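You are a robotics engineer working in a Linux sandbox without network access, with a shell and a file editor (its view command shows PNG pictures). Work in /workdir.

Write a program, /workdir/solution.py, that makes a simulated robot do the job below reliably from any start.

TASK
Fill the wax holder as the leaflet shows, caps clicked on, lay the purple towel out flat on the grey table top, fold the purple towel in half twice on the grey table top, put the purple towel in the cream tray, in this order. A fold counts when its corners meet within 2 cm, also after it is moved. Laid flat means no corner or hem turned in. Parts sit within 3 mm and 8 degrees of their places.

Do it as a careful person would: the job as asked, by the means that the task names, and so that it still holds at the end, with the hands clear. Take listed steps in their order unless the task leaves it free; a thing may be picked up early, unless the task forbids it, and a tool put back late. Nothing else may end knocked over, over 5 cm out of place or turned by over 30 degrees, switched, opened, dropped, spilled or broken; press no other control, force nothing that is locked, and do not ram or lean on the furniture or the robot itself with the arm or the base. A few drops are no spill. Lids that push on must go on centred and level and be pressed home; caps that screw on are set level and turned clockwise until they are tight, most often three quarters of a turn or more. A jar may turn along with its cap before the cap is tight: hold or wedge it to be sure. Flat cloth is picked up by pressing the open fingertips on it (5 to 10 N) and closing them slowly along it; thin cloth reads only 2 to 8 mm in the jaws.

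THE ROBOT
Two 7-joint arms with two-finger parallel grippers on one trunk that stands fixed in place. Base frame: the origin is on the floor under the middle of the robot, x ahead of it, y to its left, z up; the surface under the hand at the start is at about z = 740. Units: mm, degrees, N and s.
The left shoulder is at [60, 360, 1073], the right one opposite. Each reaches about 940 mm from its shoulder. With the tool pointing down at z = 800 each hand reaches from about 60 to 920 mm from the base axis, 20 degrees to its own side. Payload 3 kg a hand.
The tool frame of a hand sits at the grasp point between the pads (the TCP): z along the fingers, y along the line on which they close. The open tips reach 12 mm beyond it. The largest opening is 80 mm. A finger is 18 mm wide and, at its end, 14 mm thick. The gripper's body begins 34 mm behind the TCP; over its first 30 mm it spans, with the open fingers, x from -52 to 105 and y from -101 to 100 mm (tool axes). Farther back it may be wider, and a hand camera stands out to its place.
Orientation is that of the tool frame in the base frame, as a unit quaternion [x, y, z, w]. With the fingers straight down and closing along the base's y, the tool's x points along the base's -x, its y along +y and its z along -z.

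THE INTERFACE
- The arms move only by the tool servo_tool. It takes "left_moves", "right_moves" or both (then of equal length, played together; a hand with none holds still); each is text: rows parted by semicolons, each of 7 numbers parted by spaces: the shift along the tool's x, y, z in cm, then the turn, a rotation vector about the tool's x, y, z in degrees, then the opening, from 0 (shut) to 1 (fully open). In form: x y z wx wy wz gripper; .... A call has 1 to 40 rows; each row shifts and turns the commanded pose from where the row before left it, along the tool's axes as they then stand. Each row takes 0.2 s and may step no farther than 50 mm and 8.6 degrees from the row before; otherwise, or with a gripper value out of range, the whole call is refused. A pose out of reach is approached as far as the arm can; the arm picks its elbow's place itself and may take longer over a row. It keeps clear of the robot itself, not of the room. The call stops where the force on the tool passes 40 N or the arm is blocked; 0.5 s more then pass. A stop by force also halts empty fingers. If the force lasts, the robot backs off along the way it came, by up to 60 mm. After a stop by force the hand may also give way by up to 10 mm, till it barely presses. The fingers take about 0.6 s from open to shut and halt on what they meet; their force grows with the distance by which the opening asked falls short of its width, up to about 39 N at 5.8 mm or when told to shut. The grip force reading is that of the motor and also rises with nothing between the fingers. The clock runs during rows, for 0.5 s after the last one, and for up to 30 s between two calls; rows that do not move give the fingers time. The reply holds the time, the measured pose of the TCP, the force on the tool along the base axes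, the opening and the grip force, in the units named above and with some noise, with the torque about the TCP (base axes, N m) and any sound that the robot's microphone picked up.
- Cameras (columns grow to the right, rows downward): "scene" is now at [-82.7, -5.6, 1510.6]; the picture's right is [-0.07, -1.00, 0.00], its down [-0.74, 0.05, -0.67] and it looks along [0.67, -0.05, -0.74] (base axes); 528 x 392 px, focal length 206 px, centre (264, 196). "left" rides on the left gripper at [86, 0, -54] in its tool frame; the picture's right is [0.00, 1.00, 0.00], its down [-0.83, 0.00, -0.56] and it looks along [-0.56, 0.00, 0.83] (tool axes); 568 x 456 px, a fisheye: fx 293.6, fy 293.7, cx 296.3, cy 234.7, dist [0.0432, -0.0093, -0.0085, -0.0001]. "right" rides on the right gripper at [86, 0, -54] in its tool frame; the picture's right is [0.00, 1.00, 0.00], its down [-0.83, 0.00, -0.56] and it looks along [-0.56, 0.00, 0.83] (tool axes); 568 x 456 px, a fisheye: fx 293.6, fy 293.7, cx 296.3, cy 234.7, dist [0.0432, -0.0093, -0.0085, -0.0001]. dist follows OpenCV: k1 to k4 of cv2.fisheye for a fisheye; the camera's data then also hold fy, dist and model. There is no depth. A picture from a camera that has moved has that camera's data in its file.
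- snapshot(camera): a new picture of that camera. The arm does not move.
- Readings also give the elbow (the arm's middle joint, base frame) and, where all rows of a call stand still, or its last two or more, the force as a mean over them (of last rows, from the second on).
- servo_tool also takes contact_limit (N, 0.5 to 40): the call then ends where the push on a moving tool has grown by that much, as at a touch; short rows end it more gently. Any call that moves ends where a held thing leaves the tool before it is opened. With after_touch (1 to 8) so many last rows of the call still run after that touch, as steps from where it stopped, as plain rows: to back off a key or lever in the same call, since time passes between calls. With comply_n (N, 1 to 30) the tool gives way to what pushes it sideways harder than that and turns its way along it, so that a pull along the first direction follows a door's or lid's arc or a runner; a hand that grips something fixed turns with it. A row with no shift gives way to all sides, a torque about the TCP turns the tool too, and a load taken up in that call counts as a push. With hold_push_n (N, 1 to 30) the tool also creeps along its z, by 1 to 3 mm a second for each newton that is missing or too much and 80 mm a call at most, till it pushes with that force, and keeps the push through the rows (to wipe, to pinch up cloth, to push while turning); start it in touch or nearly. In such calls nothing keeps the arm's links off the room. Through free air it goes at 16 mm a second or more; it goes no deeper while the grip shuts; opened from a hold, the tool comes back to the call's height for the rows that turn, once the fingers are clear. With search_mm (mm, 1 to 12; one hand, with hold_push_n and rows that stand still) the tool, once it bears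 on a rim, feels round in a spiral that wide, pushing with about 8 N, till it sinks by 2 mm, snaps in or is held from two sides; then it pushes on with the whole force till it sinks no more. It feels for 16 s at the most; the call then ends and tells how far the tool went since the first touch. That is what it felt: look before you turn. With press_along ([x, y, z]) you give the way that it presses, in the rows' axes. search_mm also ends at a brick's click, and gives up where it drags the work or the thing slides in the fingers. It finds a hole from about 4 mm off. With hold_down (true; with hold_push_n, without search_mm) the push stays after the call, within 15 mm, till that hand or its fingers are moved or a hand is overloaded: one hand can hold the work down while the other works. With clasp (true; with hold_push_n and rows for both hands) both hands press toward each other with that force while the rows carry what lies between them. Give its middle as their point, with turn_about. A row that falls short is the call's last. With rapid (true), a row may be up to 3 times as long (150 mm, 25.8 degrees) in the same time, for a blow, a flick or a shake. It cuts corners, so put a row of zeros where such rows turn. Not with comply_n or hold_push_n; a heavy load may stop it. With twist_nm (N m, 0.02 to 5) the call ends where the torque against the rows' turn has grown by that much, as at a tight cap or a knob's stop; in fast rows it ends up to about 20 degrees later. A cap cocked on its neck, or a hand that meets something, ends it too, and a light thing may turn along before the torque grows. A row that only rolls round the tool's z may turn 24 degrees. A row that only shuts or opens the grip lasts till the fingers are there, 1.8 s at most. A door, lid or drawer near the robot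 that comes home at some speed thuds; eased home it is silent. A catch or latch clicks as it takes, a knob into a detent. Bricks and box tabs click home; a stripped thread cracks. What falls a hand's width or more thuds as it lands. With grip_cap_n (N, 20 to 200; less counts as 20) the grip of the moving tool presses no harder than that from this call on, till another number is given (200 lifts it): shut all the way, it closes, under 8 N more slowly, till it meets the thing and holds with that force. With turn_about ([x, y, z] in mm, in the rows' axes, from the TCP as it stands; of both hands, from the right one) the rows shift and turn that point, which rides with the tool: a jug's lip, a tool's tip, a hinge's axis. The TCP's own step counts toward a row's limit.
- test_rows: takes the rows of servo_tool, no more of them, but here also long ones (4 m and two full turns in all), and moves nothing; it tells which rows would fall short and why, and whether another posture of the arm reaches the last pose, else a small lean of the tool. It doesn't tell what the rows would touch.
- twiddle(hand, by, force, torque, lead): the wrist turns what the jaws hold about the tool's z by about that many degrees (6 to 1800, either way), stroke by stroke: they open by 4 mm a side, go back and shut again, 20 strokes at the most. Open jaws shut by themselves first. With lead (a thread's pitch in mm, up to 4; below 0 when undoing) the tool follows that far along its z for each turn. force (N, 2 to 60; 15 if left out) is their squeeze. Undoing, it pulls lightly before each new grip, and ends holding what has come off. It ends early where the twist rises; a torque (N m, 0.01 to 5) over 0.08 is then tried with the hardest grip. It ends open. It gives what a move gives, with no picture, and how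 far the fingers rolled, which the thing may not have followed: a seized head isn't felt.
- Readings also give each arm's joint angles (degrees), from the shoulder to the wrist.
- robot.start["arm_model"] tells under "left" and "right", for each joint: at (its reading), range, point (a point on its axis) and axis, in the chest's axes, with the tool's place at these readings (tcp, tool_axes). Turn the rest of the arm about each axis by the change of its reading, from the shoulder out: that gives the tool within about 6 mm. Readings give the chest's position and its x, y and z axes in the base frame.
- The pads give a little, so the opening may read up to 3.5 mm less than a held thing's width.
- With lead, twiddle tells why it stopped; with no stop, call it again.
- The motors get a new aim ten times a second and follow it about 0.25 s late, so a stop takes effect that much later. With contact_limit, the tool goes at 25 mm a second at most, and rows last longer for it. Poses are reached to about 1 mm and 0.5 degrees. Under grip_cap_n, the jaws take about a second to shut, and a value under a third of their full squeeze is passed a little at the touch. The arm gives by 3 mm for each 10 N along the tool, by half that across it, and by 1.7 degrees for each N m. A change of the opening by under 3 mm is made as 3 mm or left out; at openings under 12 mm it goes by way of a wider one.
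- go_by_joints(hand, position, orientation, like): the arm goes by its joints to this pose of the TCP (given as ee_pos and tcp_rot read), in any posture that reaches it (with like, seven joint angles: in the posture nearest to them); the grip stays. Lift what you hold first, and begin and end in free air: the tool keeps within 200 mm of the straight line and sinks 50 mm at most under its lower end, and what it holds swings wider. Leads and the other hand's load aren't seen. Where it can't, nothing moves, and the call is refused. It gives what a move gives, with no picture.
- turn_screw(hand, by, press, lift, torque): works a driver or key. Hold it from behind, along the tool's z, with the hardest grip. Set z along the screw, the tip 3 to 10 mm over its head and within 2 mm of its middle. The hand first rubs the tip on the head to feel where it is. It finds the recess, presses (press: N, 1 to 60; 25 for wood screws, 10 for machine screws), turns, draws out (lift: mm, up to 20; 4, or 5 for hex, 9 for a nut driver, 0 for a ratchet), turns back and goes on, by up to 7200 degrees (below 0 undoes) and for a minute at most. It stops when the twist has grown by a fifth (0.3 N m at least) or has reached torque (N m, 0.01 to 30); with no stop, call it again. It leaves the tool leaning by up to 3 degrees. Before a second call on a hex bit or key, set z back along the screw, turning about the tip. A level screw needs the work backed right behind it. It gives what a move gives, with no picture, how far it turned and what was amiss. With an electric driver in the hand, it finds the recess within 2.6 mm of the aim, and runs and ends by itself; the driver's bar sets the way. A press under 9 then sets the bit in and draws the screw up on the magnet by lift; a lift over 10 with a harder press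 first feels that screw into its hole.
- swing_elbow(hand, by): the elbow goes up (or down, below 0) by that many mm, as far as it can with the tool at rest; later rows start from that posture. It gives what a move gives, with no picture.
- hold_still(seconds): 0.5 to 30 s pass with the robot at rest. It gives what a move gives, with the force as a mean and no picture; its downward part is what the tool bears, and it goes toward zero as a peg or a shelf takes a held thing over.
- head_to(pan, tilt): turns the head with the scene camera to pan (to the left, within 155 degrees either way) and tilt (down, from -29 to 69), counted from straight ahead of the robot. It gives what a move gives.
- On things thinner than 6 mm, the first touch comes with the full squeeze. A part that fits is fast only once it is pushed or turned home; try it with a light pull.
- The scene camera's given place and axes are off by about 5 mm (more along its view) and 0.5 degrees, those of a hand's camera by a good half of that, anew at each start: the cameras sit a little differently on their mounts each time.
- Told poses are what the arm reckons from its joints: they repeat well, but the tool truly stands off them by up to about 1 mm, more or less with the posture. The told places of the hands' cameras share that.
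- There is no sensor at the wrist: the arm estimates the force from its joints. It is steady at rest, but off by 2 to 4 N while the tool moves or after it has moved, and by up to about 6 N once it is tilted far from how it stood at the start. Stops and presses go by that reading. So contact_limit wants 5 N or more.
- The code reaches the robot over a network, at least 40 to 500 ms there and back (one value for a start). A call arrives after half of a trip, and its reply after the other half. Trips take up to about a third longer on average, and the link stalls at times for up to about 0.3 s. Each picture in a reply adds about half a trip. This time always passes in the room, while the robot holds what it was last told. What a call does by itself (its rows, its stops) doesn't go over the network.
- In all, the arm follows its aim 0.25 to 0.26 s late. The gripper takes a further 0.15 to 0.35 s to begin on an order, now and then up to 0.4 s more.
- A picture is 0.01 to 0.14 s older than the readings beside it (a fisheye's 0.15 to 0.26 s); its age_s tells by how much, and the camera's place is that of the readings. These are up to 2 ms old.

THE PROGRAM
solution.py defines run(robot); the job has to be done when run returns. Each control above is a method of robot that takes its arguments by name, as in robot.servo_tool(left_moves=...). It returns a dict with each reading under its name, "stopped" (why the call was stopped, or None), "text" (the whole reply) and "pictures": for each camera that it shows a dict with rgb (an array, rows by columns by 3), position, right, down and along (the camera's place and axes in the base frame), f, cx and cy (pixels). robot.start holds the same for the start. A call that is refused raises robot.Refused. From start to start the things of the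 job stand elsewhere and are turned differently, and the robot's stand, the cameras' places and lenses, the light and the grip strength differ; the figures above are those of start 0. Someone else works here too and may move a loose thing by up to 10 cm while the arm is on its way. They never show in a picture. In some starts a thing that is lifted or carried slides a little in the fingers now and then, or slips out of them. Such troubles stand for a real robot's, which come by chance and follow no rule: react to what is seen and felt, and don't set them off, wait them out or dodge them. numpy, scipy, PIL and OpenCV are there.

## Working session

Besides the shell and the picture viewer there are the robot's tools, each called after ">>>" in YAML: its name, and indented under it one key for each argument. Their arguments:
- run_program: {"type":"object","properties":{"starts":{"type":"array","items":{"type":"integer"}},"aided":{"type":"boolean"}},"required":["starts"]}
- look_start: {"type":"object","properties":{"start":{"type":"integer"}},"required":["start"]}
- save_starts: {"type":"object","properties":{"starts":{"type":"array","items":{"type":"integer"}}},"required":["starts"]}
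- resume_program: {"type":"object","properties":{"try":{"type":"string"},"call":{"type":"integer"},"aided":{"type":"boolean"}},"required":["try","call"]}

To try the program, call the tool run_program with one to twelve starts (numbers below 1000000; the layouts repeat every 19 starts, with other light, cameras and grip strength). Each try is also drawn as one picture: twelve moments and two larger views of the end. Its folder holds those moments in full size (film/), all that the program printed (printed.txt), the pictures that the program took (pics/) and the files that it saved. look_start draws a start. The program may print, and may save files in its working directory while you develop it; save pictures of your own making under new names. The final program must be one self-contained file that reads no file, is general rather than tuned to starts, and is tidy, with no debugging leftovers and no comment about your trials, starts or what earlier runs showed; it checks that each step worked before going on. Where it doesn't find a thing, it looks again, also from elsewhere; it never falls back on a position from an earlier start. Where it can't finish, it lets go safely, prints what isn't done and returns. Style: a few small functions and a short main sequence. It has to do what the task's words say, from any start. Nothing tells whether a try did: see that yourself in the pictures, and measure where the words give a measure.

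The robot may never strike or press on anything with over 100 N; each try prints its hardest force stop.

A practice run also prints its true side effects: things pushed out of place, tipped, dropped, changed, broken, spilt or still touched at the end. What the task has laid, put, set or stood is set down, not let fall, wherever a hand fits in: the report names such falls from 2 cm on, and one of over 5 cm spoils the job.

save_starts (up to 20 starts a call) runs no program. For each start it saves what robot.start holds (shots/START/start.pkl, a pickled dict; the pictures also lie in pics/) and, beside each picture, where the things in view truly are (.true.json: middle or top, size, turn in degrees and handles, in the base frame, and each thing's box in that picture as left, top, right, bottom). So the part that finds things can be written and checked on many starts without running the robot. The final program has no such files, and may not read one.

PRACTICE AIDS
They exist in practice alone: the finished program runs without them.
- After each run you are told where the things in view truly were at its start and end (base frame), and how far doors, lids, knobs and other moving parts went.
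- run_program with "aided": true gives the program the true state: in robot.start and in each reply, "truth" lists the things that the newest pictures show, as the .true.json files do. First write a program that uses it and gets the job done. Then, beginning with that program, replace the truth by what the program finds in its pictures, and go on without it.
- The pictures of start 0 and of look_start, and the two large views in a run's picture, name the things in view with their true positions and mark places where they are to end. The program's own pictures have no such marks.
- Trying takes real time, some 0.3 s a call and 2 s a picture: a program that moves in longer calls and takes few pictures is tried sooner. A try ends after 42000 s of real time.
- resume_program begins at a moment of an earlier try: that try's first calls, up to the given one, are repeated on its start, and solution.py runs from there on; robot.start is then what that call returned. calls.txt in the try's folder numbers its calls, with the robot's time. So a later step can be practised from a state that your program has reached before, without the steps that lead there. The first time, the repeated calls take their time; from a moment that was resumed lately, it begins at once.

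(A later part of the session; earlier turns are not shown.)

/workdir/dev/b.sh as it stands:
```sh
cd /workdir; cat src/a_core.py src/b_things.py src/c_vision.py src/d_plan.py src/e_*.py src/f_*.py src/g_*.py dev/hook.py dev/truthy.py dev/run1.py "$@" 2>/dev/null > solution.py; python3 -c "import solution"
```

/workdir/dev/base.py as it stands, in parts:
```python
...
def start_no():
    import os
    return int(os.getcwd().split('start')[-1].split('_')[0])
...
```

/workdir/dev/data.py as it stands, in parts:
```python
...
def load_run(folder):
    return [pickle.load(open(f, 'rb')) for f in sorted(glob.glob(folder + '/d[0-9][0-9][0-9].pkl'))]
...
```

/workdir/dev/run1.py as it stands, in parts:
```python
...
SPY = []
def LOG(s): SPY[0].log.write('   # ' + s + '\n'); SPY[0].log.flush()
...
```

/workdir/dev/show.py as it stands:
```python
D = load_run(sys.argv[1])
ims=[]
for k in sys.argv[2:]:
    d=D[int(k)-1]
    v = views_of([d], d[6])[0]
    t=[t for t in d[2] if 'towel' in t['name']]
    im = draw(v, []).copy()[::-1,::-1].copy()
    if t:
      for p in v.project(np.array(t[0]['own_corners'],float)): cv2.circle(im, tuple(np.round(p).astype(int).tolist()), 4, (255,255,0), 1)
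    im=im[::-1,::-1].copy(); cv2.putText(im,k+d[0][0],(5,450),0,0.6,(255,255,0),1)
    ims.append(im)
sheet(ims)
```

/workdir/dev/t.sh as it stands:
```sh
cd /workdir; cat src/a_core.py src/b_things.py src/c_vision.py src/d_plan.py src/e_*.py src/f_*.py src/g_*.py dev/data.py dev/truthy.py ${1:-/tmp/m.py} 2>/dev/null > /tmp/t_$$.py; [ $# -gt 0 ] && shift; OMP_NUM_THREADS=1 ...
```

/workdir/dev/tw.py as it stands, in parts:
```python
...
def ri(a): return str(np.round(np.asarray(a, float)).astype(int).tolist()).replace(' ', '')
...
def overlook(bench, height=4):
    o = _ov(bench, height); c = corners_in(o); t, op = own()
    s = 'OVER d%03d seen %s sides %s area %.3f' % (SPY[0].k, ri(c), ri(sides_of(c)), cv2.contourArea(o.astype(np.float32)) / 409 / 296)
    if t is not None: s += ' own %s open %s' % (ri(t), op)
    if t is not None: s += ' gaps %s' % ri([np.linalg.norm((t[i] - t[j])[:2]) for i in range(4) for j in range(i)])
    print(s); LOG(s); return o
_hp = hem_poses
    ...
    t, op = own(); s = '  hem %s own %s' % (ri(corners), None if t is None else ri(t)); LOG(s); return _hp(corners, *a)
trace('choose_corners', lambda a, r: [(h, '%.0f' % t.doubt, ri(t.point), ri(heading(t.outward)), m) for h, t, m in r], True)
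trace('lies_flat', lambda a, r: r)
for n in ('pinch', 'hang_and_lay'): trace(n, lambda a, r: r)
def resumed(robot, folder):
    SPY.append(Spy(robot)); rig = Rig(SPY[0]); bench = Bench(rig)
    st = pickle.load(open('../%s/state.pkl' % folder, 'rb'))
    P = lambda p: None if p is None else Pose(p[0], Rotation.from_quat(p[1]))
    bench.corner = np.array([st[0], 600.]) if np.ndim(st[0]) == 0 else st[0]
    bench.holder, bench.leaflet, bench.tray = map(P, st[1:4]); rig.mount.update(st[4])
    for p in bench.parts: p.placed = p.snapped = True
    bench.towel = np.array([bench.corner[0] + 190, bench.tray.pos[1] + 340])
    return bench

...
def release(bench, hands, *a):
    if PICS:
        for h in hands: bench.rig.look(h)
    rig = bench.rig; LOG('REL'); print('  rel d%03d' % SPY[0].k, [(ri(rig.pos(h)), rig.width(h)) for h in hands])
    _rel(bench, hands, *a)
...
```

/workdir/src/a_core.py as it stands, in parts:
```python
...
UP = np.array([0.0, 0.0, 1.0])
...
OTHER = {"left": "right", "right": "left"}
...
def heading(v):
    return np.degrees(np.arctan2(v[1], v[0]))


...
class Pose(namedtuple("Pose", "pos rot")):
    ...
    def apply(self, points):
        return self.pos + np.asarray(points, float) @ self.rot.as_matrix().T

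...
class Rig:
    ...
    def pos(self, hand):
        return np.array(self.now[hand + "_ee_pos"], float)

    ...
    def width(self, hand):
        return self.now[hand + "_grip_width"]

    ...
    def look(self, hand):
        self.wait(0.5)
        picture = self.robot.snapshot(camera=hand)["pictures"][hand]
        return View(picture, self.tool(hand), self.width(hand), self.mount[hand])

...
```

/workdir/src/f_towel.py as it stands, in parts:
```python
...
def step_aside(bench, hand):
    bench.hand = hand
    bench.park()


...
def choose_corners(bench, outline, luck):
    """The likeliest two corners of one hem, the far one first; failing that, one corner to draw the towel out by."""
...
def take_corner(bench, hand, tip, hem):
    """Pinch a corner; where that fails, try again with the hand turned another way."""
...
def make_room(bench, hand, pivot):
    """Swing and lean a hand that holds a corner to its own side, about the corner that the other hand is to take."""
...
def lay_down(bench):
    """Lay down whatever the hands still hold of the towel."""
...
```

```bash
cd /workdir && cat > dev/ov.sh <<'EOF'
# usage: ov.sh run_folder...   short towel history
for d in "$@"; do echo "## $d"; grep -E "^   # (OVER|choose_corners|==|.*RAISED|lies_flat)|stopped|fell short|falls? short" runs/$d/log.txt | grep -v test_rows | sed -n '/fill_holder ok\|OVER/,$p' | sed -E 's/^   # //; s/seen .* sides/sides/; s/own .* open/open/; s/ [0-9.]+s / /; s/choose_corners/cc/; s/\x27//g' | grep -v "lies_flat" | cut -c1-${W:-170}; done
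EOF
sh dev/ov.sh 049_start171 | head -14; sh dev/ov.sh 049_start183 | head -22;  sh dev/ov.sh 049_start178 | head -16; sh dev/ov.sh 049_start176 | head -6; sh dev/ov.sh 049_start189 | head -8
```

```text
## 049_start171
== fill_holder ok call 253 t448
OVER d061 sides [123,156,148,233] area 0.250 open 0.27 gaps [119,244,133,115,171,246]
cc [(left, 13, [654,18], 42, 1), (right, 17, [442,-96], 177, -1)]
266 servo_tool {contact_limit: 10} | l n7 [624.6,6.2,759.5] F[1.0,2.2,2.9] w52.0/0.0 j[1,55,35,95,-42,44,-126] t471.0 ["stopped in row 7 (left hand): the force on the too
294 servo_tool {contact_limit: 5} | l n26 [602.3,107.9,1179.8] F[2.0,-1.8,-2.9] w3.1/30.0 j[-30,12,61,94,-11,80,-58] | r n26 [602.1,-106.1,1179.1] F[1.1,1.8,-1.2] w4.4/29
OVER d066 sides [287,336,274,415] area 0.842 open 0.85 gaps [280,447,416,335,492,291]
cc [(left, 19, [420,123], 137, 1), (right, 15, [414,-164], -135, -1)]
327 servo_tool {contact_limit: 5} | l n25 [601.7,123.9,1179.4] F[2.6,-0.8,-1.7] w4.2/30.0 j[-48,30,89,94,-30,86,-46] | r n25 [601.8,-123.5,1178.9] F[0.1,0.3,1.0] w4.4/29.
OVER d070 sides [283,411,292,416] area 1.002 open 1.0 gaps [297,510,413,414,502,287]
== lay_flat ok call 335 t616
OVER d076 sides [288,201,290,205] area 0.501 open 0.51 gaps [293,287,8,6,298,292]
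== fold ok call 359 t653
OVER d078 sides [202,284,193,289] area 0.478 open 0.49 gaps [289,282,8,5,293,286]
## 049_start183
== fill_holder ok call 276 t516
OVER d070 sides [119,160,152,228] area 0.245 open 0.27 gaps [117,241,132,110,172,253]
cc [(left, 12, [601,42], 26, 1), (right, 13, [367,-45], 170, -1)]
300 servo_tool {contact_limit: 10} | r n6 [394.3,-44.7,760.9] F[1.1,-1.7,5.1] w52.1/0.0 j[29,26,10,142,-22,13,19] t558.1 ["stopped in row 6 (right hand): the force on the
306 servo_tool {contact_limit: 5} | l n26 [500.4,0.0,1180.8] F[2.1,-3.0,-0.9] w2.5/23.9 j[-30,2,71,101,-2,78,-49] | r n26 [501.4,-226.5,1178.6] F[-0.3,1.0,-0.9] w3.7/32.5
OVER d074 sides [282,403,285,393] area 0.951 open 0.94 gaps [277,500,374,404,460,287]
cc [(left, 13, [317,34], 134, 1), (right, 16, [301,-249], -135, -1)]
pinch RAISED Surprise(the hands did not arrive)
OVER d078 sides [43,423,205,397] area 0.491 open 0.5 gaps [120,359,341,233,163,197]
cc [(right, 24, [722,-249], -37, -1), (left, 18, [308,-88], 146, 1)]
351 servo_tool {contact_limit: 10} | r n6 [681.6,-239.8,759.8] F[0.0,-1.1,3.4] w51.5/0.0 j[-1,43,12,106,-14,32,-171] t689.9 ["stopped in row 6 (right hand): the force on 
OVER d084 sides [364,290,312,100] area 0.462 open 0.48 gaps [280,369,396,291,149,255]
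cc [(right, 15, [583,-222], -12, -1), (left, 20, [311,-324], -111, 1)]
404 servo_tool {contact_limit: 10} | l n7 [347.9,-289.5,787.0] F[2.1,-0.2,4.3] w52.1/0.4 j[52,47,13,102,-14,13,-188] t797.5 ["stopped in row 3 (left hand): the force on t
409 servo_tool {} | l n32 [412.7,-154.0,1045.3] F[1.6,-2.5,0.6] w6.5/11.0 j[46,9,9,113,1,47,-120] | r n32 [535.6,-243.2,1055.8] F[1.3,-1.2,1.0] w4.7/31.7 j[-117,15,129,13
411 servo_tool {contact_limit: 5} | l n40 [467.4,-38.0,1130.1] F[3.4,-4.7,0.9] w6.8/12.1 j[40,0,4,111,2,66,-78] | r n40 [512.5,-251.5,1134.7] F[0.7,4.2,0.9] w4.7/31.9 j[-
OVER d090 sides [229,337,165,326] area 0.584 open 0.62 gaps [224,380,343,269,284,117]
cc [(right, 17, [617,-233], -44, -1), (left, 19, [285,-281], -135, 1)]
OVER d096 sides [350,285,319,260] area 0.840 open 0.84 gaps [250,421,332,360,416,222]
cc [(right, 40, [583,-209], -26, 1), (left, 28, [560,100], 65, -1)]
473 servo_tool {} | r n3 [558.0,-182.9,772.9] F[0.9,-0.7,2.8] w0.0/24.8 j[-114,-40,138,126,52,32,-135] t975.4 [stopped in row 3 (right hand): the held thing left the tool
## 049_start178
== fill_holder ok call 229 t395
OVER d055 sides [102,161,167,242] area 0.250 open 0.27 gaps [121,258,148,103,161,249]
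cc [(right, 15, [791,-135], -48, -1), (left, 17, [604,-16], 153, 1)]
242 servo_tool {contact_limit: 10} | r n7 [766.1,-121.0,764.1] F[0.9,-0.1,2.7] w52.1/0.9 j[2,63,24,71,-27,51,-149] t419.6 ["stopped in row 7 (right hand): the force on th
259 servo_tool {contact_limit: 5} | l n26 [618.6,131.1,1180.8] F[0.1,-4.3,-2.4] w4.5/26.0 j[6,8,17,93,-2,80,-66] | r n26 [619.0,-131.4,1179.7] F[1.7,3.4,-1.5] w9.8/24.0 j
OVER d061 sides [244,108,218,66] area 0.202 open 0.23 gaps [126,115,28,218,268,280]
cc [(right, 18, [588,-169], -11, 1), (left, 19, [541,44], 60, -1)]
280 servo_tool {contact_limit: 10} | r n7 [561.9,-158.9,766.5] F[2.0,-1.8,4.0] w52.1/0.1 j[-12,37,31,124,-40,29,-80] t498.8 ["stopped in row 7 (right hand): the force on 
297 servo_tool {contact_limit: 5} | l n24 [619.8,136.9,1181.1] F[0.9,-4.8,-1.8] w4.5/26.3 j[6,7,16,94,-2,79,-68] | r n24 [619.4,-136.2,1180.0] F[1.8,3.9,0.1] w4.8/26.3 j[
OVER d067 sides [247,155,190,295] area 0.380 open 0.4 gaps [114,124,57,297,311,255]
cc [(left, 17, [523,141], 82, 1), (right, 29, [482,-104], -166, -1)]
329 servo_tool {contact_limit: 10} | r n7 [508.9,-77.9,765.8] F[0.8,0.9,3.6] w51.8/0.0 j[22,31,8,129,-13,21,-27] t599.3 ["stopped in row 7 (right hand): the force on the 
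335 servo_tool {contact_limit: 5} | l n26 [619.9,112.2,1179.4] F[0.0,-3.6,-0.8] w4.5/26.4 j[-31,18,65,90,-16,82,-56] | r n26 [620.3,-112.0,1179.9] F[2.0,4.0,-0.5] w5.3/17
OVER d073 sides [240,243,155,382] area 0.529 open 0.53 gaps [158,181,158,370,395,237]
cc [(left, 12, [830,-21], 25, 1), (right, 29, [479,124], 117, -1)]
## 049_start176
== fill_holder ok call 223 t427
OVER d054 sides [129,151,144,216] area 0.241 open 0.26 gaps [114,242,134,132,168,239]
cc [(left, 14, [638,-66], 34, 1), (right, 12, [424,-158], 168, -1)]
236 servo_tool {contact_limit: 10} | l n6 [607.6,-76.1,759.5] F[-0.5,0.2,3.8] w51.6/0.1 j[10,60,35,86,-41,48,-127] t452.5 ["stopped in row 6 (left hand): the force on the
247 servo_tool {contact_limit: 10} | r n7 [442.8,-162.8,764.7] F[1.4,0.2,4.8] w52.0/0.0 j[17,22,7,148,-16,10,-4] t472.3 ["stopped in row 7 (right hand): the force on the 
## 049_start189
== fill_holder ok call 200 t327
OVER d048 sides [106,151,151,239] area 0.235 open 0.26 gaps [115,246,139,108,162,245]
cc [(left, 15, [758,110], 30, 1), (right, 8, [537,12], 172, -1)]
213 servo_tool {contact_limit: 10} | l n6 [728.5,103.0,759.9] F[-0.6,1.5,1.7] w51.6/0.0 j[-2,60,29,81,-34,48,-154] t349.9 ["stopped in row 6 (left hand): the force on the
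224 servo_tool {contact_limit: 10} | r n7 [553.0,18.4,761.8] F[-2.7,-0.9,0.1] w52.0/0.2 j[24,42,13,109,-18,31,-2] t367.2 ["stopped in row 7 (right hand): the force on the
241 servo_tool {contact_limit: 5} | l n26 [618.4,68.9,1179.7] F[0.8,-3.2,-1.7] w4.0/21.4 j[-10,17,44,86,-12,82,-56] | r n26 [619.6,-130.2,1180.7] F[-1.7,2.4,-3.5] w3.4/21
OVER d053 sides [224,365,293,416] area 0.896 open 0.89 gaps [298,402,382,365,483,194]
```

View /workdir/runs/049_start183/film.png

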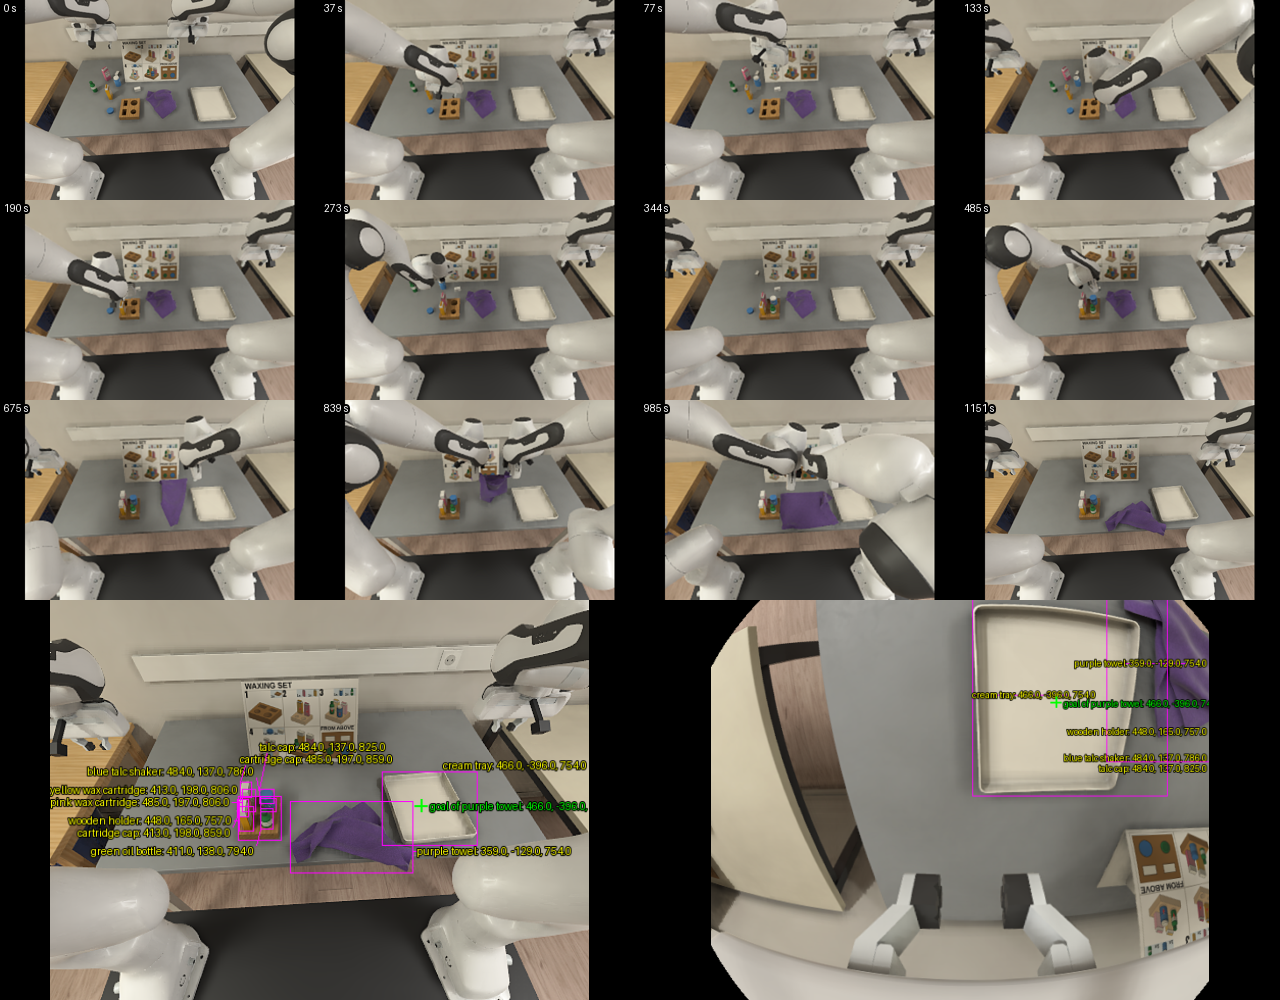

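```bash
cd /workdir && awk '/OVER d074/,/OVER d078/' runs/049_start183/log.txt | grep -v "snapshot\|hold_still\|best_hand" | sed "s/'//g" | cut -c1-330 | head -30; grep -n "F\[[^]]*[4-5][0-9]\.[0-9][],]" runs/049_start183/log.txt | cut -c1-300; grep "passed 40\|force on the tool passed\|overload" runs/049_start183/log.txt | cut -c1-400
```

```text
   # OVER d074 seen [[317,34],[300,-248],[702,-281],[709,4]] sides [282,403,285,393] area 0.951 own [[703,-283,743],[690,-6,743],[318,36,751],[300,-250,743]] open 0.94 gaps [277,500,374,404,460,287]
   # lies_flat 0.0s False
   # choose_corners 1.0s [(left, 13, [317,34], 134, 1), (right, 16, [301,-249], -135, -1)]
315 servo_tool {} | r n16 [481.0,-520.0,1060.3] F[0.7,-1.4,1.0] w79.4/0.0 j[89,38,-117,136,36,69,-49] t603.5 []
316 go_by_joints {hand: right, position: [481.0, -520.0, 1060.3], like: [0, 0, 0, 130, 0, 55, 0], orientation: [-0.0009999970000135001, 0.9999970000135001, 0.0019999940000270003, 0.0009999970000135001]} t608.7 []
317 test_rows {} tNone [every row is in reach]
318 servo_tool {} | l n7 [331.7,9.0,839.5] F[2.5,-1.1,0.7] w52.1/0.1 j[-18,26,64,145,-47,32,-6] t611.1 []
   # look d075
321 servo_tool {} | l n2 [334.6,9.0,785.6] F[1.8,-1.7,0.9] w52.1/0.0 j[-7,33,50,141,-60,29,2] t614.0 []
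322 servo_tool {contact_limit: 10} | l n7 [336.3,8.9,756.5] F[1.8,0.0,5.7] w52.1/0.2 j[-2,37,44,139,-65,27,7] t616.2 []
323 servo_tool {hold_push_n: 7} | l n4 [336.5,8.8,756.4] F[0.4,0.8,6.6] w51.8/0.1 j[-2,37,43,139,-65,28,7] t617.9 []
324 servo_tool {hold_push_n: 7} | l n1 [336.5,8.6,756.7] F[2.1,-1.2,6.1] w5.3/19.9 j[-2,37,43,139,-65,27,7] t619.9 []
325 servo_tool {} | l n3 [334.7,9.9,774.2] F[1.4,-1.1,-1.5] w5.0/19.5 j[-4,34,47,141,-62,28,5] t621.3 []
326 servo_tool {} | l n1 [334.7,9.8,774.1] F[1.5,-1.1,-1.2] w5.0/19.3 j[-4,34,47,141,-62,28,5] t622.2 []
   # pinch 22.1s True
327 servo_tool {} | l n5 [300.9,-6.3,804.9] F[3.2,-0.5,0.2] w4.7/19.2 j[-16,42,50,140,-125,4,63] t624.3 []
328 test_rows {} tNone [every row is in reach]
329 servo_tool {} | r n18 [316.2,-226.3,840.5] F[1.3,-1.3,1.1] w51.5/0.1 j[71,-15,-57,174,-40,19,-36] t629.2 []
   # look d076
332 servo_tool {} | r n2 [306.2,-224.2,823.2] F[1.4,0.5,-0.5] w51.5/0.1 j[84,-10,-69,174,-45,14,-32] t632.1 ["right hand out of reach, approached as far as the arm can: row 2 (row 2: the arm would meet the robots body; short by 39.0 mm and 0.0 degrees)"]
   # pinch RAISED Surprise(the hands did not arrive)
333 servo_tool {} | r n22 [478.9,-519.4,1061.5] F[-1.3,0.0,0.4] w51.5/0.1 j[46,-35,-60,136,-33,67,5] t637.3 []
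334 go_by_joints {hand: right, position: [478.9, -519.4, 1061.5], like: [0, 0, 0, 130, 0, 55, 0], orientation: [-0.0019999950000187503, 0.9999975000093752, 0.0, 0.0009999975000093751]} t639.8 []
335 servo_tool {} | l n26 [501.4,-110.7,1179.7] F[1.8,-0.5,-0.3] w4.3/31.9 j[-7,40,80,79,-39,92,-21] t646.3 []
336 servo_tool {} | l n40 [491.1,-114.2,959.6] F[2.3,-1.7,-0.6] w2.8/31.4 j[-10,51,73,101,-53,70,-12] t655.1 []
337 servo_tool {} | l n18 [334.9,-111.6,768.4] F[2.3,-1.0,1.9] w2.8/32.3 j[0,58,58,120,-71,50,13] t659.4 []
   # REL
338 servo_tool {} | l n11 [279.7,-111.4,853.2] F[1.3,-0.9,-0.7] w25.7/0.1 j[-6,49,71,128,-63,54,16] t662.4 []
   # hang_and_lay 65.8s None
339 servo_tool {} | l n16 [500.4,-2.9,999.7] F[0.7,-0.6,0.4] w80.0/0.0 j[-27,45,83,110,-51,81,-17] | r n16 [499.6,-222.7,1000.3] F[1.2,-1.2,1.4] w79.4/0.0 j[15,-8,5,138,-11,53,-63] t666.3 []
409 servo_tool {} | l n32 [412.7,-154.0,1045.3] F[1.6,-2.5,0.6] w6.5/11.0 j[46,9,9,113,1,47,-120] | r n32 [535.6,-243.2,1055.8] F[1.3,-1.2,1.0] w4.7/31.7 j[-117,15,129,133,2,55,-79] t812.1 ['stopped in row 22 (left hand): the force on the tool passed its limit at 50 N (the readings are from after the stop) (hand on the other arm); the commanded pose is now the measured one']
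```

```bash
cd /workdir && sh dev/ov.sh 049_start189 | grep -v servo_tool | head -14; sh dev/t.sh dev/show.py runs/049_start189 48 49 50 53 55 58
```

```text
## 049_start189
== fill_holder ok call 200 t327
OVER d048 sides [106,151,151,239] area 0.235 open 0.26 gaps [115,246,139,108,162,245]
cc [(left, 15, [758,110], 30, 1), (right, 8, [537,12], 172, -1)]
OVER d053 sides [224,365,293,416] area 0.896 open 0.89 gaps [298,402,382,365,483,194]
cc [(left, 16, [867,95], 40, -1), (right, 13, [828,-195], -54, 1)]
OVER d057 sides [241,414,295,334] area 0.855 open 0.85 gaps [246,459,329,414,457,298]
cc [(right, 15, [856,-157], -38, -1), (left, 8, [441,-151], -144, 1)]
OVER d063 sides [319,253,353,272] area 0.745 open 0.75 gaps [271,407,385,320,450,222]
cc [(right, 10, [455,-199], -142, -1), (left, 25, [447,120], 149, 1)]
OVER d069 sides [326,269,392,291] area 0.808 open 0.81 gaps [293,450,393,325,455,263]
cc [(right, 17, [723,-216], -59, -1), (left, 13, [455,-209], -139, 1)]
hang_and_lay RAISED Surprise(the towel slipped out)
OVER d074 sides [83,430,285,287] area 0.490 open 0.5 gaps [294,432,348,149,192,294]
```

View /workdir/dev/a.png

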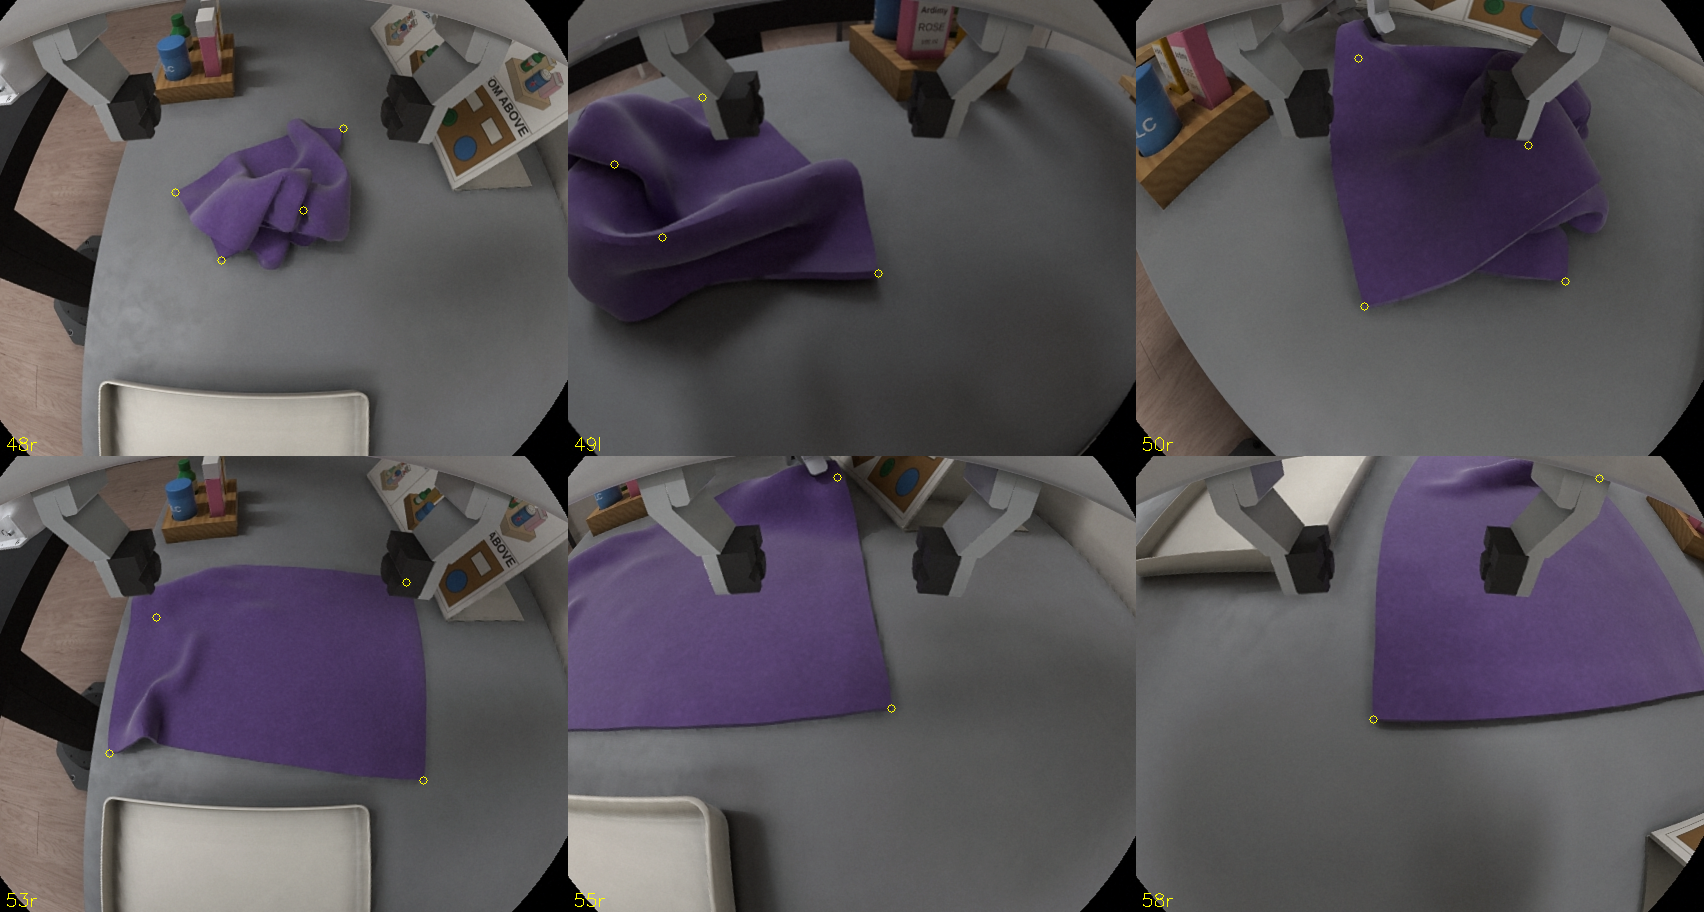

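```bash
cd /workdir && python3 - <<'EOF'
p='dev/tw.py'; s=open(p).read()
s=s.replace("    print(s); LOG(s); return o","    LOG(s)\n    if LOUD: print(s)\n    return o")
s=s.replace("for h, t, m in r], True)","for h, t, m in r])")
s=s.replace("rig = bench.rig; LOG('REL'); print('  rel d%03d' % SPY[0].k, [(ri(rig.pos(h)), rig.width(h)) for h in hands])","rig = bench.rig; LOG('REL d%03d %s' % (SPY[0].k, [(ri(rig.pos(h)), rig.width(h)) for h in hands]))")
s=s.replace("def resumed(robot, folder):\n","def resumed(robot, folder=None):\n    import glob\n    folder = folder or sorted(glob.glob('../*_start%d/state.pkl' % start_no()))[0].split('/')[1]\n")
s+='''
LOUD = False
_carry = carry
def carry(bench, ways, **k):
    r = _carry(bench, ways, **k)
    if PICS == 2:
        for h in ways: bench.rig.look(h)
    return r
'''
open(p,'w').write(s)
EOF
cat > dev/x6.py <<'EOF'
PICS = 2; LOUD = True
def run(robot):
    bench = resumed(robot)
    o = overlook(bench)
    corners = choose_corners(bench, o, lambda: 0)
    step_aside(bench, OTHER[corners[0].hand])
    take_corner(bench, *corners[0])
    for corner in corners[1:]:
        make_room(bench, OTHER[corner.hand], corner.tip.point)
        take_corner(bench, *corner)
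    lay_down(bench); overlook(bench)
EOF
sh dev/b.sh dev/tw.py dev/x6.py; grep -n -B3 "OVER d053" runs/049_start189/log.txt | cut -c1-60;  awk '/OVER d053/,/OVER d057/' runs/049_start189/log.txt | grep -v "snapshot\|hold_still\|best_hand\|test_rows" | sed "s/'//g" | cut -c1-260 | tail -22
```

```text
427-248 hold_still {'seconds': 0.5} t421.1 []
428-249 snapshot {'camera': 'right'} tNone 
429-   # look d053
430:   # OVER d053 seen [[452,57],[464,-167],[828,-195],[867
   # pinch 19.3s True
262 servo_tool {} | l n5 [828.5,61.9,804.8] F[0.7,-0.3,-2.7] w4.6/21.1 j[-16,80,54,69,-52,26,-142] t444.9 []
264 servo_tool {} | r n19 [816.1,-168.4,841.0] F[-0.8,1.1,-1.1] w52.0/0.0 j[9,61,10,58,-9,62,-63] t449.6 []
   # look d055
267 servo_tool {} | r n2 [828.4,-152.1,784.9] F[-1.4,-0.4,-3.4] w52.0/0.1 j[11,73,10,43,-11,64,-69] t452.4 []
268 servo_tool {contact_limit: 10} | r n6 [828.2,-152.1,756.7] F[-0.9,-0.5,0.0] w52.0/0.4 j[11,78,10,38,-11,64,-70] t454.3 []
269 servo_tool {hold_push_n: 7} | r n4 [828.0,-152.2,756.1] F[1.5,-1.1,6.4] w51.6/0.0 j[11,79,10,37,-11,65,-70] t455.7 []
270 servo_tool {hold_push_n: 7} | r n1 [829.3,-151.8,756.0] F[-1.5,0.4,5.8] w4.8/21.1 j[12,79,10,36,-11,64,-70] t458.3 []
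271 servo_tool {} | r n3 [826.1,-152.4,770.1] F[-2.0,-0.6,-3.0] w4.8/21.1 j[11,74,10,43,-11,63,-69] t459.6 []
272 servo_tool {} | r n1 [826.0,-152.3,770.0] F[-2.1,-0.6,-3.0] w4.8/20.9 j[11,74,10,43,-11,63,-69] t460.5 []
   # pinch 33.8s True
273 servo_tool {} | l n28 [618.9,62.5,1179.3] F[-0.3,0.1,0.2] w4.6/21.0 j[-19,22,59,85,-19,84,-51] | r n28 [621.5,-125.4,1179.6] F[-1.8,0.9,-1.6] w4.8/21.0 j[7,9,17,91,-3,80,-66] t466.7 []
274 servo_tool {contact_limit: 5} | l n26 [618.8,80.7,1179.5] F[1.0,-3.4,-1.0] w4.8/21.4 j[-24,20,61,87,-18,83,-52] | r n26 [620.5,-143.5,1180.1] F[-1.5,3.3,-1.3] w4.8/21.2 j[6,7,16,94,-2,79,-68] t469.9 ["stopped in row 12 (left hand): the force on the tool ch
275 servo_tool {} | l n40 [676.9,77.2,985.9] F[-0.4,0.2,-1.3] w4.6/21.3 j[-17,40,54,92,-35,67,-46] | r n40 [676.9,-139.7,986.1] F[-1.5,0.3,-1.3] w4.6/20.7 j[5,24,17,100,-8,58,-65] t478.6 []
276 servo_tool {} | l n21 [488.8,75.3,770.9] F[0.9,0.7,1.9] w4.6/21.2 j[-13,39,41,129,-53,31,-20] | r n21 [487.9,-137.3,769.2] F[-0.7,0.3,-2.4] w4.6/20.8 j[12,26,12,138,-17,17,-50] t483.5 []
   # REL
277 servo_tool {} | l n11 [434.3,76.4,854.7] F[0.4,0.8,-1.1] w25.6/0.1 j[-28,23,60,141,-38,33,-26] | r n11 [433.4,-136.7,853.8] F[-1.8,-2.0,-2.8] w25.6/0.0 j[7,7,23,150,-5,24,-56] t486.4 []
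   # hang_and_lay 107.0s None
278 servo_tool {} | l n9 [654.4,77.7,999.3] F[-0.3,0.0,-0.3] w80.0/0.0 j[-14,37,53,91,-38,76,-42] | r n9 [653.4,-140.9,1001.6] F[-2.6,-0.9,-1.4] w79.6/0.0 j[6,22,19,100,-18,64,-57] t488.9 []
   # look d056
   # look d057
   # OVER d057 seen [[469,88],[441,-151],[856,-157],[800,133]] sides [241,414,295,334] area 0.855 own [[443,-153,748],[474,91,743],[800,135,744],[857,-158,743]] open 0.85 gaps [246,459,329,414,457,298]
```

>>> resume_program:
  try: "049_start189"
  call: 249
  aided: true

```text
start 189: the program ran to its end; ended at 518 s after 61 calls; force stops 0; side effects: none; picture: runs/050_start189/film.png
truly, at the start (base frame, mm): wooden holder middle [529.0, 262.0, 757.0], turned -86.0 degrees; yellow wax cartridge middle [725.0, 294.0, 800.0], turned 51.0 degrees; pink wax cartridge middle [637.0, 276.0, 800.0], turned 171.0 degrees; green oil bottle middle [719.0, 203.0, 788.0], turned -92.0 degrees; blue talc shaker middle [617.0, 386.0, 780.0], turned 29.0 degrees; cartridge cap middle [560.0, 499.0, 753.0], turned 79.0 degrees; cartridge cap middle [807.0, 379.0, 753.0], turned 153.0 degrees; talc cap middle [819.0, 246.0, 748.0], turned 23.0 degrees; purple towel middle [665.0, -8.0, 770.0], its own corners [[600.0, -74.0, 743.0], [696.0, -10.0, 743.0], [758.0, 114.0, 756.0], [535.0, 12.0, 747.0]], 26% lying open; grey table top top [810.0, 0.0, 740.0], turned -90.0 degrees; cream tray inside top [615.0, -335.0, 744.0], turned -90.0 degrees; cream tray middle [615.0, -335.0, 754.0], turned -90.0 degrees
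truly, at the end (base frame, mm): wooden holder middle [529.0, 262.0, 757.0], turned -86.0 degrees; yellow wax cartridge middle [560.0, 300.0, 806.0], turned 94.0 degrees; pink wax cartridge middle [565.0, 228.0, 806.0], turned 94.0 degrees; green oil bottle middle [502.0, 296.0, 794.0], turned -35.0 degrees; blue talc shaker middle [507.0, 224.0, 786.0], turned 133.0 degrees; cartridge cap middle [565.0, 228.0, 859.0], turned 94.0 degrees; cartridge cap middle [560.0, 300.0, 859.0], turned 94.0 degrees; talc cap middle [507.0, 224.0, 825.0], turned 89.0 degrees; purple towel middle [627.0, -30.0, 745.0], its own corners [[435.0, -155.0, 746.0], [462.0, 93.0, 743.0], [790.0, 138.0, 745.0], [850.0, -154.0, 743.0]], 86% lying open; grey table top top [810.0, 0.0, 740.0], turned -90.0 degrees; cream tray inside top [615.0, -335.0, 744.0], turned -90.0 degrees; cream tray middle [615.0, -335.0, 754.0], turned -90.0 degrees; waxing leaflet middle [990.0, 243.0, 873.0], turned -84.0 degrees
OVER d004 seen [[452,57],[463,-166],[828,-196],[867,95]] sides [224,366,293,416] area 0.897 own [[829,-198,743],[868,97,743],[493,23,743],[465,-169,745]] open 0.89 gaps [298,402,382,365,483,194]
OVER d017 seen [[453,84],[434,-156],[850,-152],[789,136]] sides [240,415,295,340] area 0.869 own [[435,-155,746],[462,93,743],[790,138,745],[850,-154,743]] open 0.86 gaps [249,460,331,415,460,298]
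```

```bash
cd /workdir && sh dev/t.sh dev/show.py runs/050_start189 7 8 9 10 11 12 13 14 17
```

```text
(no output)
```

View /workdir/dev/a.png

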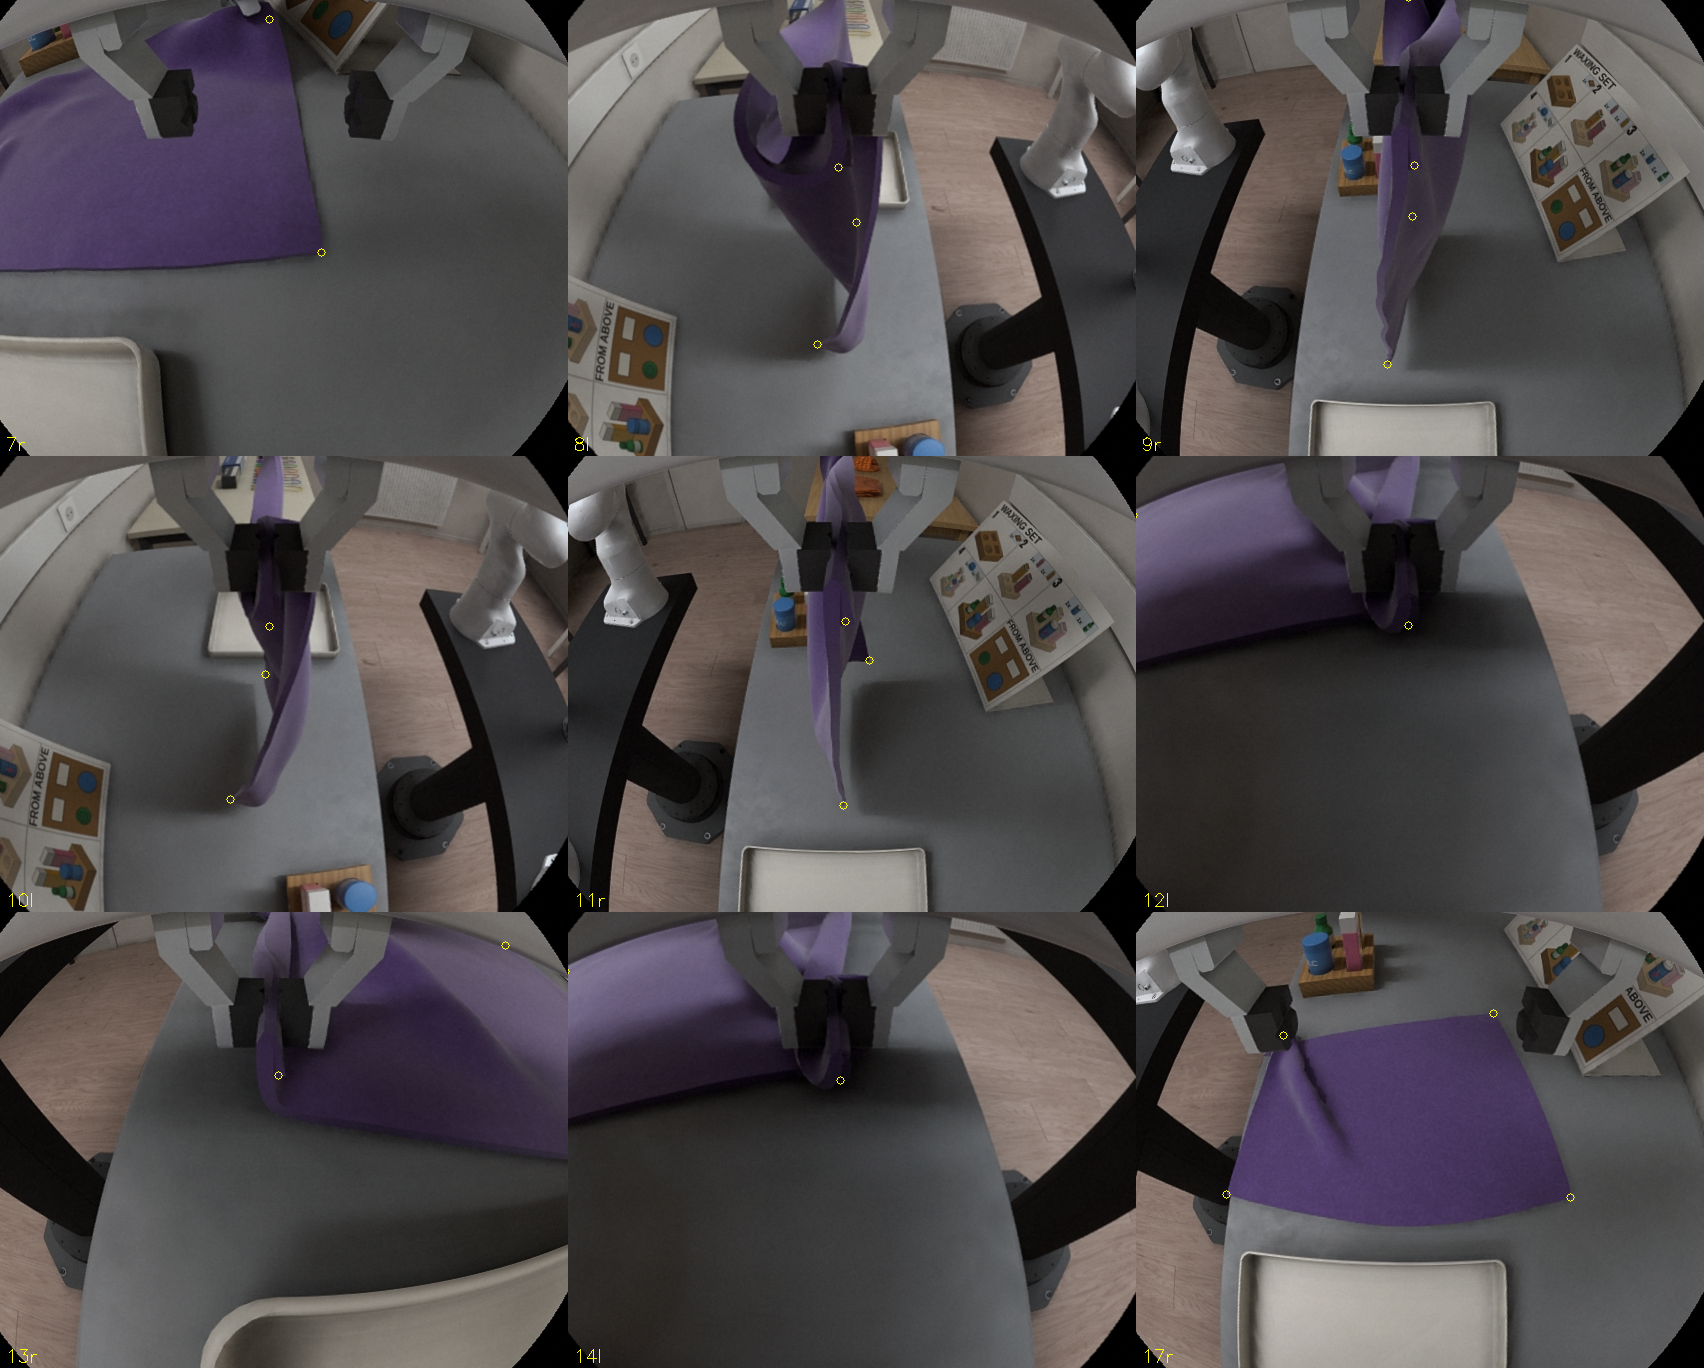

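```bash
cd /workdir && cat > dev/own.py <<'EOF'
D = load_run(sys.argv[1])
for k in range(int(sys.argv[2]), int(sys.argv[3])+1):
    d=D[k-1]; t=[t for t in d[2] if 'towel' in t['name']]
    R=Rotation.from_quat(d[4])
    print(k, d[0][0], np.round(d[3]).astype(int).tolist(), 'yaw %.0f'%heading(R.apply([-1,0,0])), 'ax', np.round(R.apply(UP),2).tolist(), 'w%.1f'%d[5], str(np.round(t[0]['own_corners']).astype(int).tolist()).replace(' ','') if t else '')
EOF
sh dev/t.sh dev/own.py runs/050_start189 4 17; grep -v "snapshot\|hold_still\|best_hand\|test_rows" runs/050_start189/log.txt | sed "s/'//g" | cut -c1-200 | sed -n 8,22p
```

```text
4 r [660, -150, 1000] yaw 90 ax [0.0, -0.18, -0.98] w80.0 [[829,-198,743],[868,97,743],[493,23,743],[465,-169,745]]
5 l [842, 79, 840] yaw 177 ax [0.34, -0.02, -0.94] w52.0 [[829,-198,743],[868,97,743],[493,23,743],[465,-169,745]]
6 l [828, 63, 806] yaw -171 ax [0.34, -0.48, -0.81] w4.6 [[844,-177,743],[849,58,793],[493,24,743],[462,-169,743]]
7 r [816, -169, 841] yaw 81 ax [0.0, -0.0, -1.0] w52.0 [[844,-177,743],[849,58,793],[493,24,743],[462,-169,743]]
8 l [621, 62, 1181] yaw -90 ax [-0.0, -0.0, -1.0] w4.6 [[623,-146,1168],[620,76,1162],[649,69,821],[589,-157,786]]
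9 r [621, -125, 1180] yaw 90 ax [-0.01, -0.01, -1.0] w4.8 [[623,-146,1168],[620,76,1162],[629,79,819],[593,-158,786]]
10 l [621, 81, 1180] yaw -90 ax [-0.0, -0.0, -1.0] w4.6 [[622,-165,1168],[620,95,1161],[674,87,825],[631,-151,783]]
11 r [621, -144, 1180] yaw 90 ax [0.0, 0.0, -1.0] w4.8 [[622,-165,1168],[620,95,1161],[674,86,825],[630,-151,783]]
12 l [490, 76, 768] yaw -90 ax [0.0, 0.0, -1.0] w4.6 [[490,-161,758],[488,90,749],[803,135,744],[855,-158,743]]
13 r [489, -140, 769] yaw 90 ax [-0.0, -0.0, -1.0] w4.6 [[490,-161,758],[488,90,749],[803,135,744],[855,-158,743]]
14 l [490, 76, 768] yaw -90 ax [0.0, 0.0, -1.0] w4.6 [[490,-161,758],[488,90,749],[803,135,744],[855,-158,743]]
15 r [489, -140, 769] yaw 90 ax [-0.0, -0.0, -1.0] w4.6 [[490,-161,758],[488,90,749],[803,135,744],[855,-158,743]]
16 l [655, 78, 1000] yaw -90 ax [-0.0, 0.17, -0.99] w80.0 [[435,-155,746],[462,93,743],[790,138,745],[850,-154,743]]
17 r [654, -142, 1000] yaw 90 ax [-0.0, -0.18, -0.98] w79.6 [[435,-155,746],[462,93,743],[790,138,745],[850,-154,743]]
   # choose_corners 1.0s [(left, 18, [867,95], 42, -1), (right, 14, [828,-196], -54, 1)]
11 servo_tool {} | r n17 [480.3,-520.7,1058.7] F[-1.9,1.8,-2.4] w80.0/0.0 j[-15,-16,-6,138,-2,58,-20] t435.0 []
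12 go_by_joints {hand: right, position: [480.3, -520.7, 1058.7], like: [0, 0, 0, 130, 0, 55, 0], orientation: [-0.0029999745003251206, 0.9999915001083736, 0.001999983000216747, 0.001999983000216747]} 
14 servo_tool {} | l n20 [842.0,78.9,840.1] F[1.3,1.4,-1.1] w52.0/0.2 j[-4,70,43,60,-60,49,-138] t441.1 []
   # look d005
17 servo_tool {} | l n2 [842.7,80.7,785.2] F[0.6,1.2,-2.1] w52.0/0.1 j[-1,76,40,56,-61,46,-139] t443.9 []
18 servo_tool {contact_limit: 10} | l n7 [842.6,81.9,757.6] F[0.4,2.6,3.6] w52.0/0.1 j[0,80,40,53,-61,44,-140] t445.9 []
19 servo_tool {hold_push_n: 7} | l n4 [843.8,81.6,757.2] F[-0.2,3.0,6.1] w51.6/0.1 j[0,80,40,52,-60,44,-140] t447.4 []
20 servo_tool {hold_push_n: 7} | l n1 [844.3,80.5,757.4] F[1.3,-0.7,7.2] w6.2/8.0 j[0,80,39,52,-60,44,-140] t453.1 []
21 servo_tool {} | l n2 [841.1,82.1,771.5] F[0.8,1.7,-2.4] w4.8/21.2 j[-1,77,40,55,-60,44,-140] t454.6 []
22 servo_tool {} | l n1 [841.1,82.2,771.5] F[0.8,1.7,-2.3] w4.8/21.3 j[-1,77,40,55,-60,44,-140] t455.5 []
   # pinch 23.7s True
23 servo_tool {} | l n5 [828.3,62.6,806.1] F[3.6,2.1,-1.3] w4.6/20.9 j[-16,80,54,70,-50,26,-144] t457.2 []
   # look d006
27 servo_tool {} | r n19 [816.2,-168.8,840.5] F[-1.2,-0.1,-1.9] w52.0/0.0 j[9,60,9,58,-9,62,-62] t463.3 []
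```

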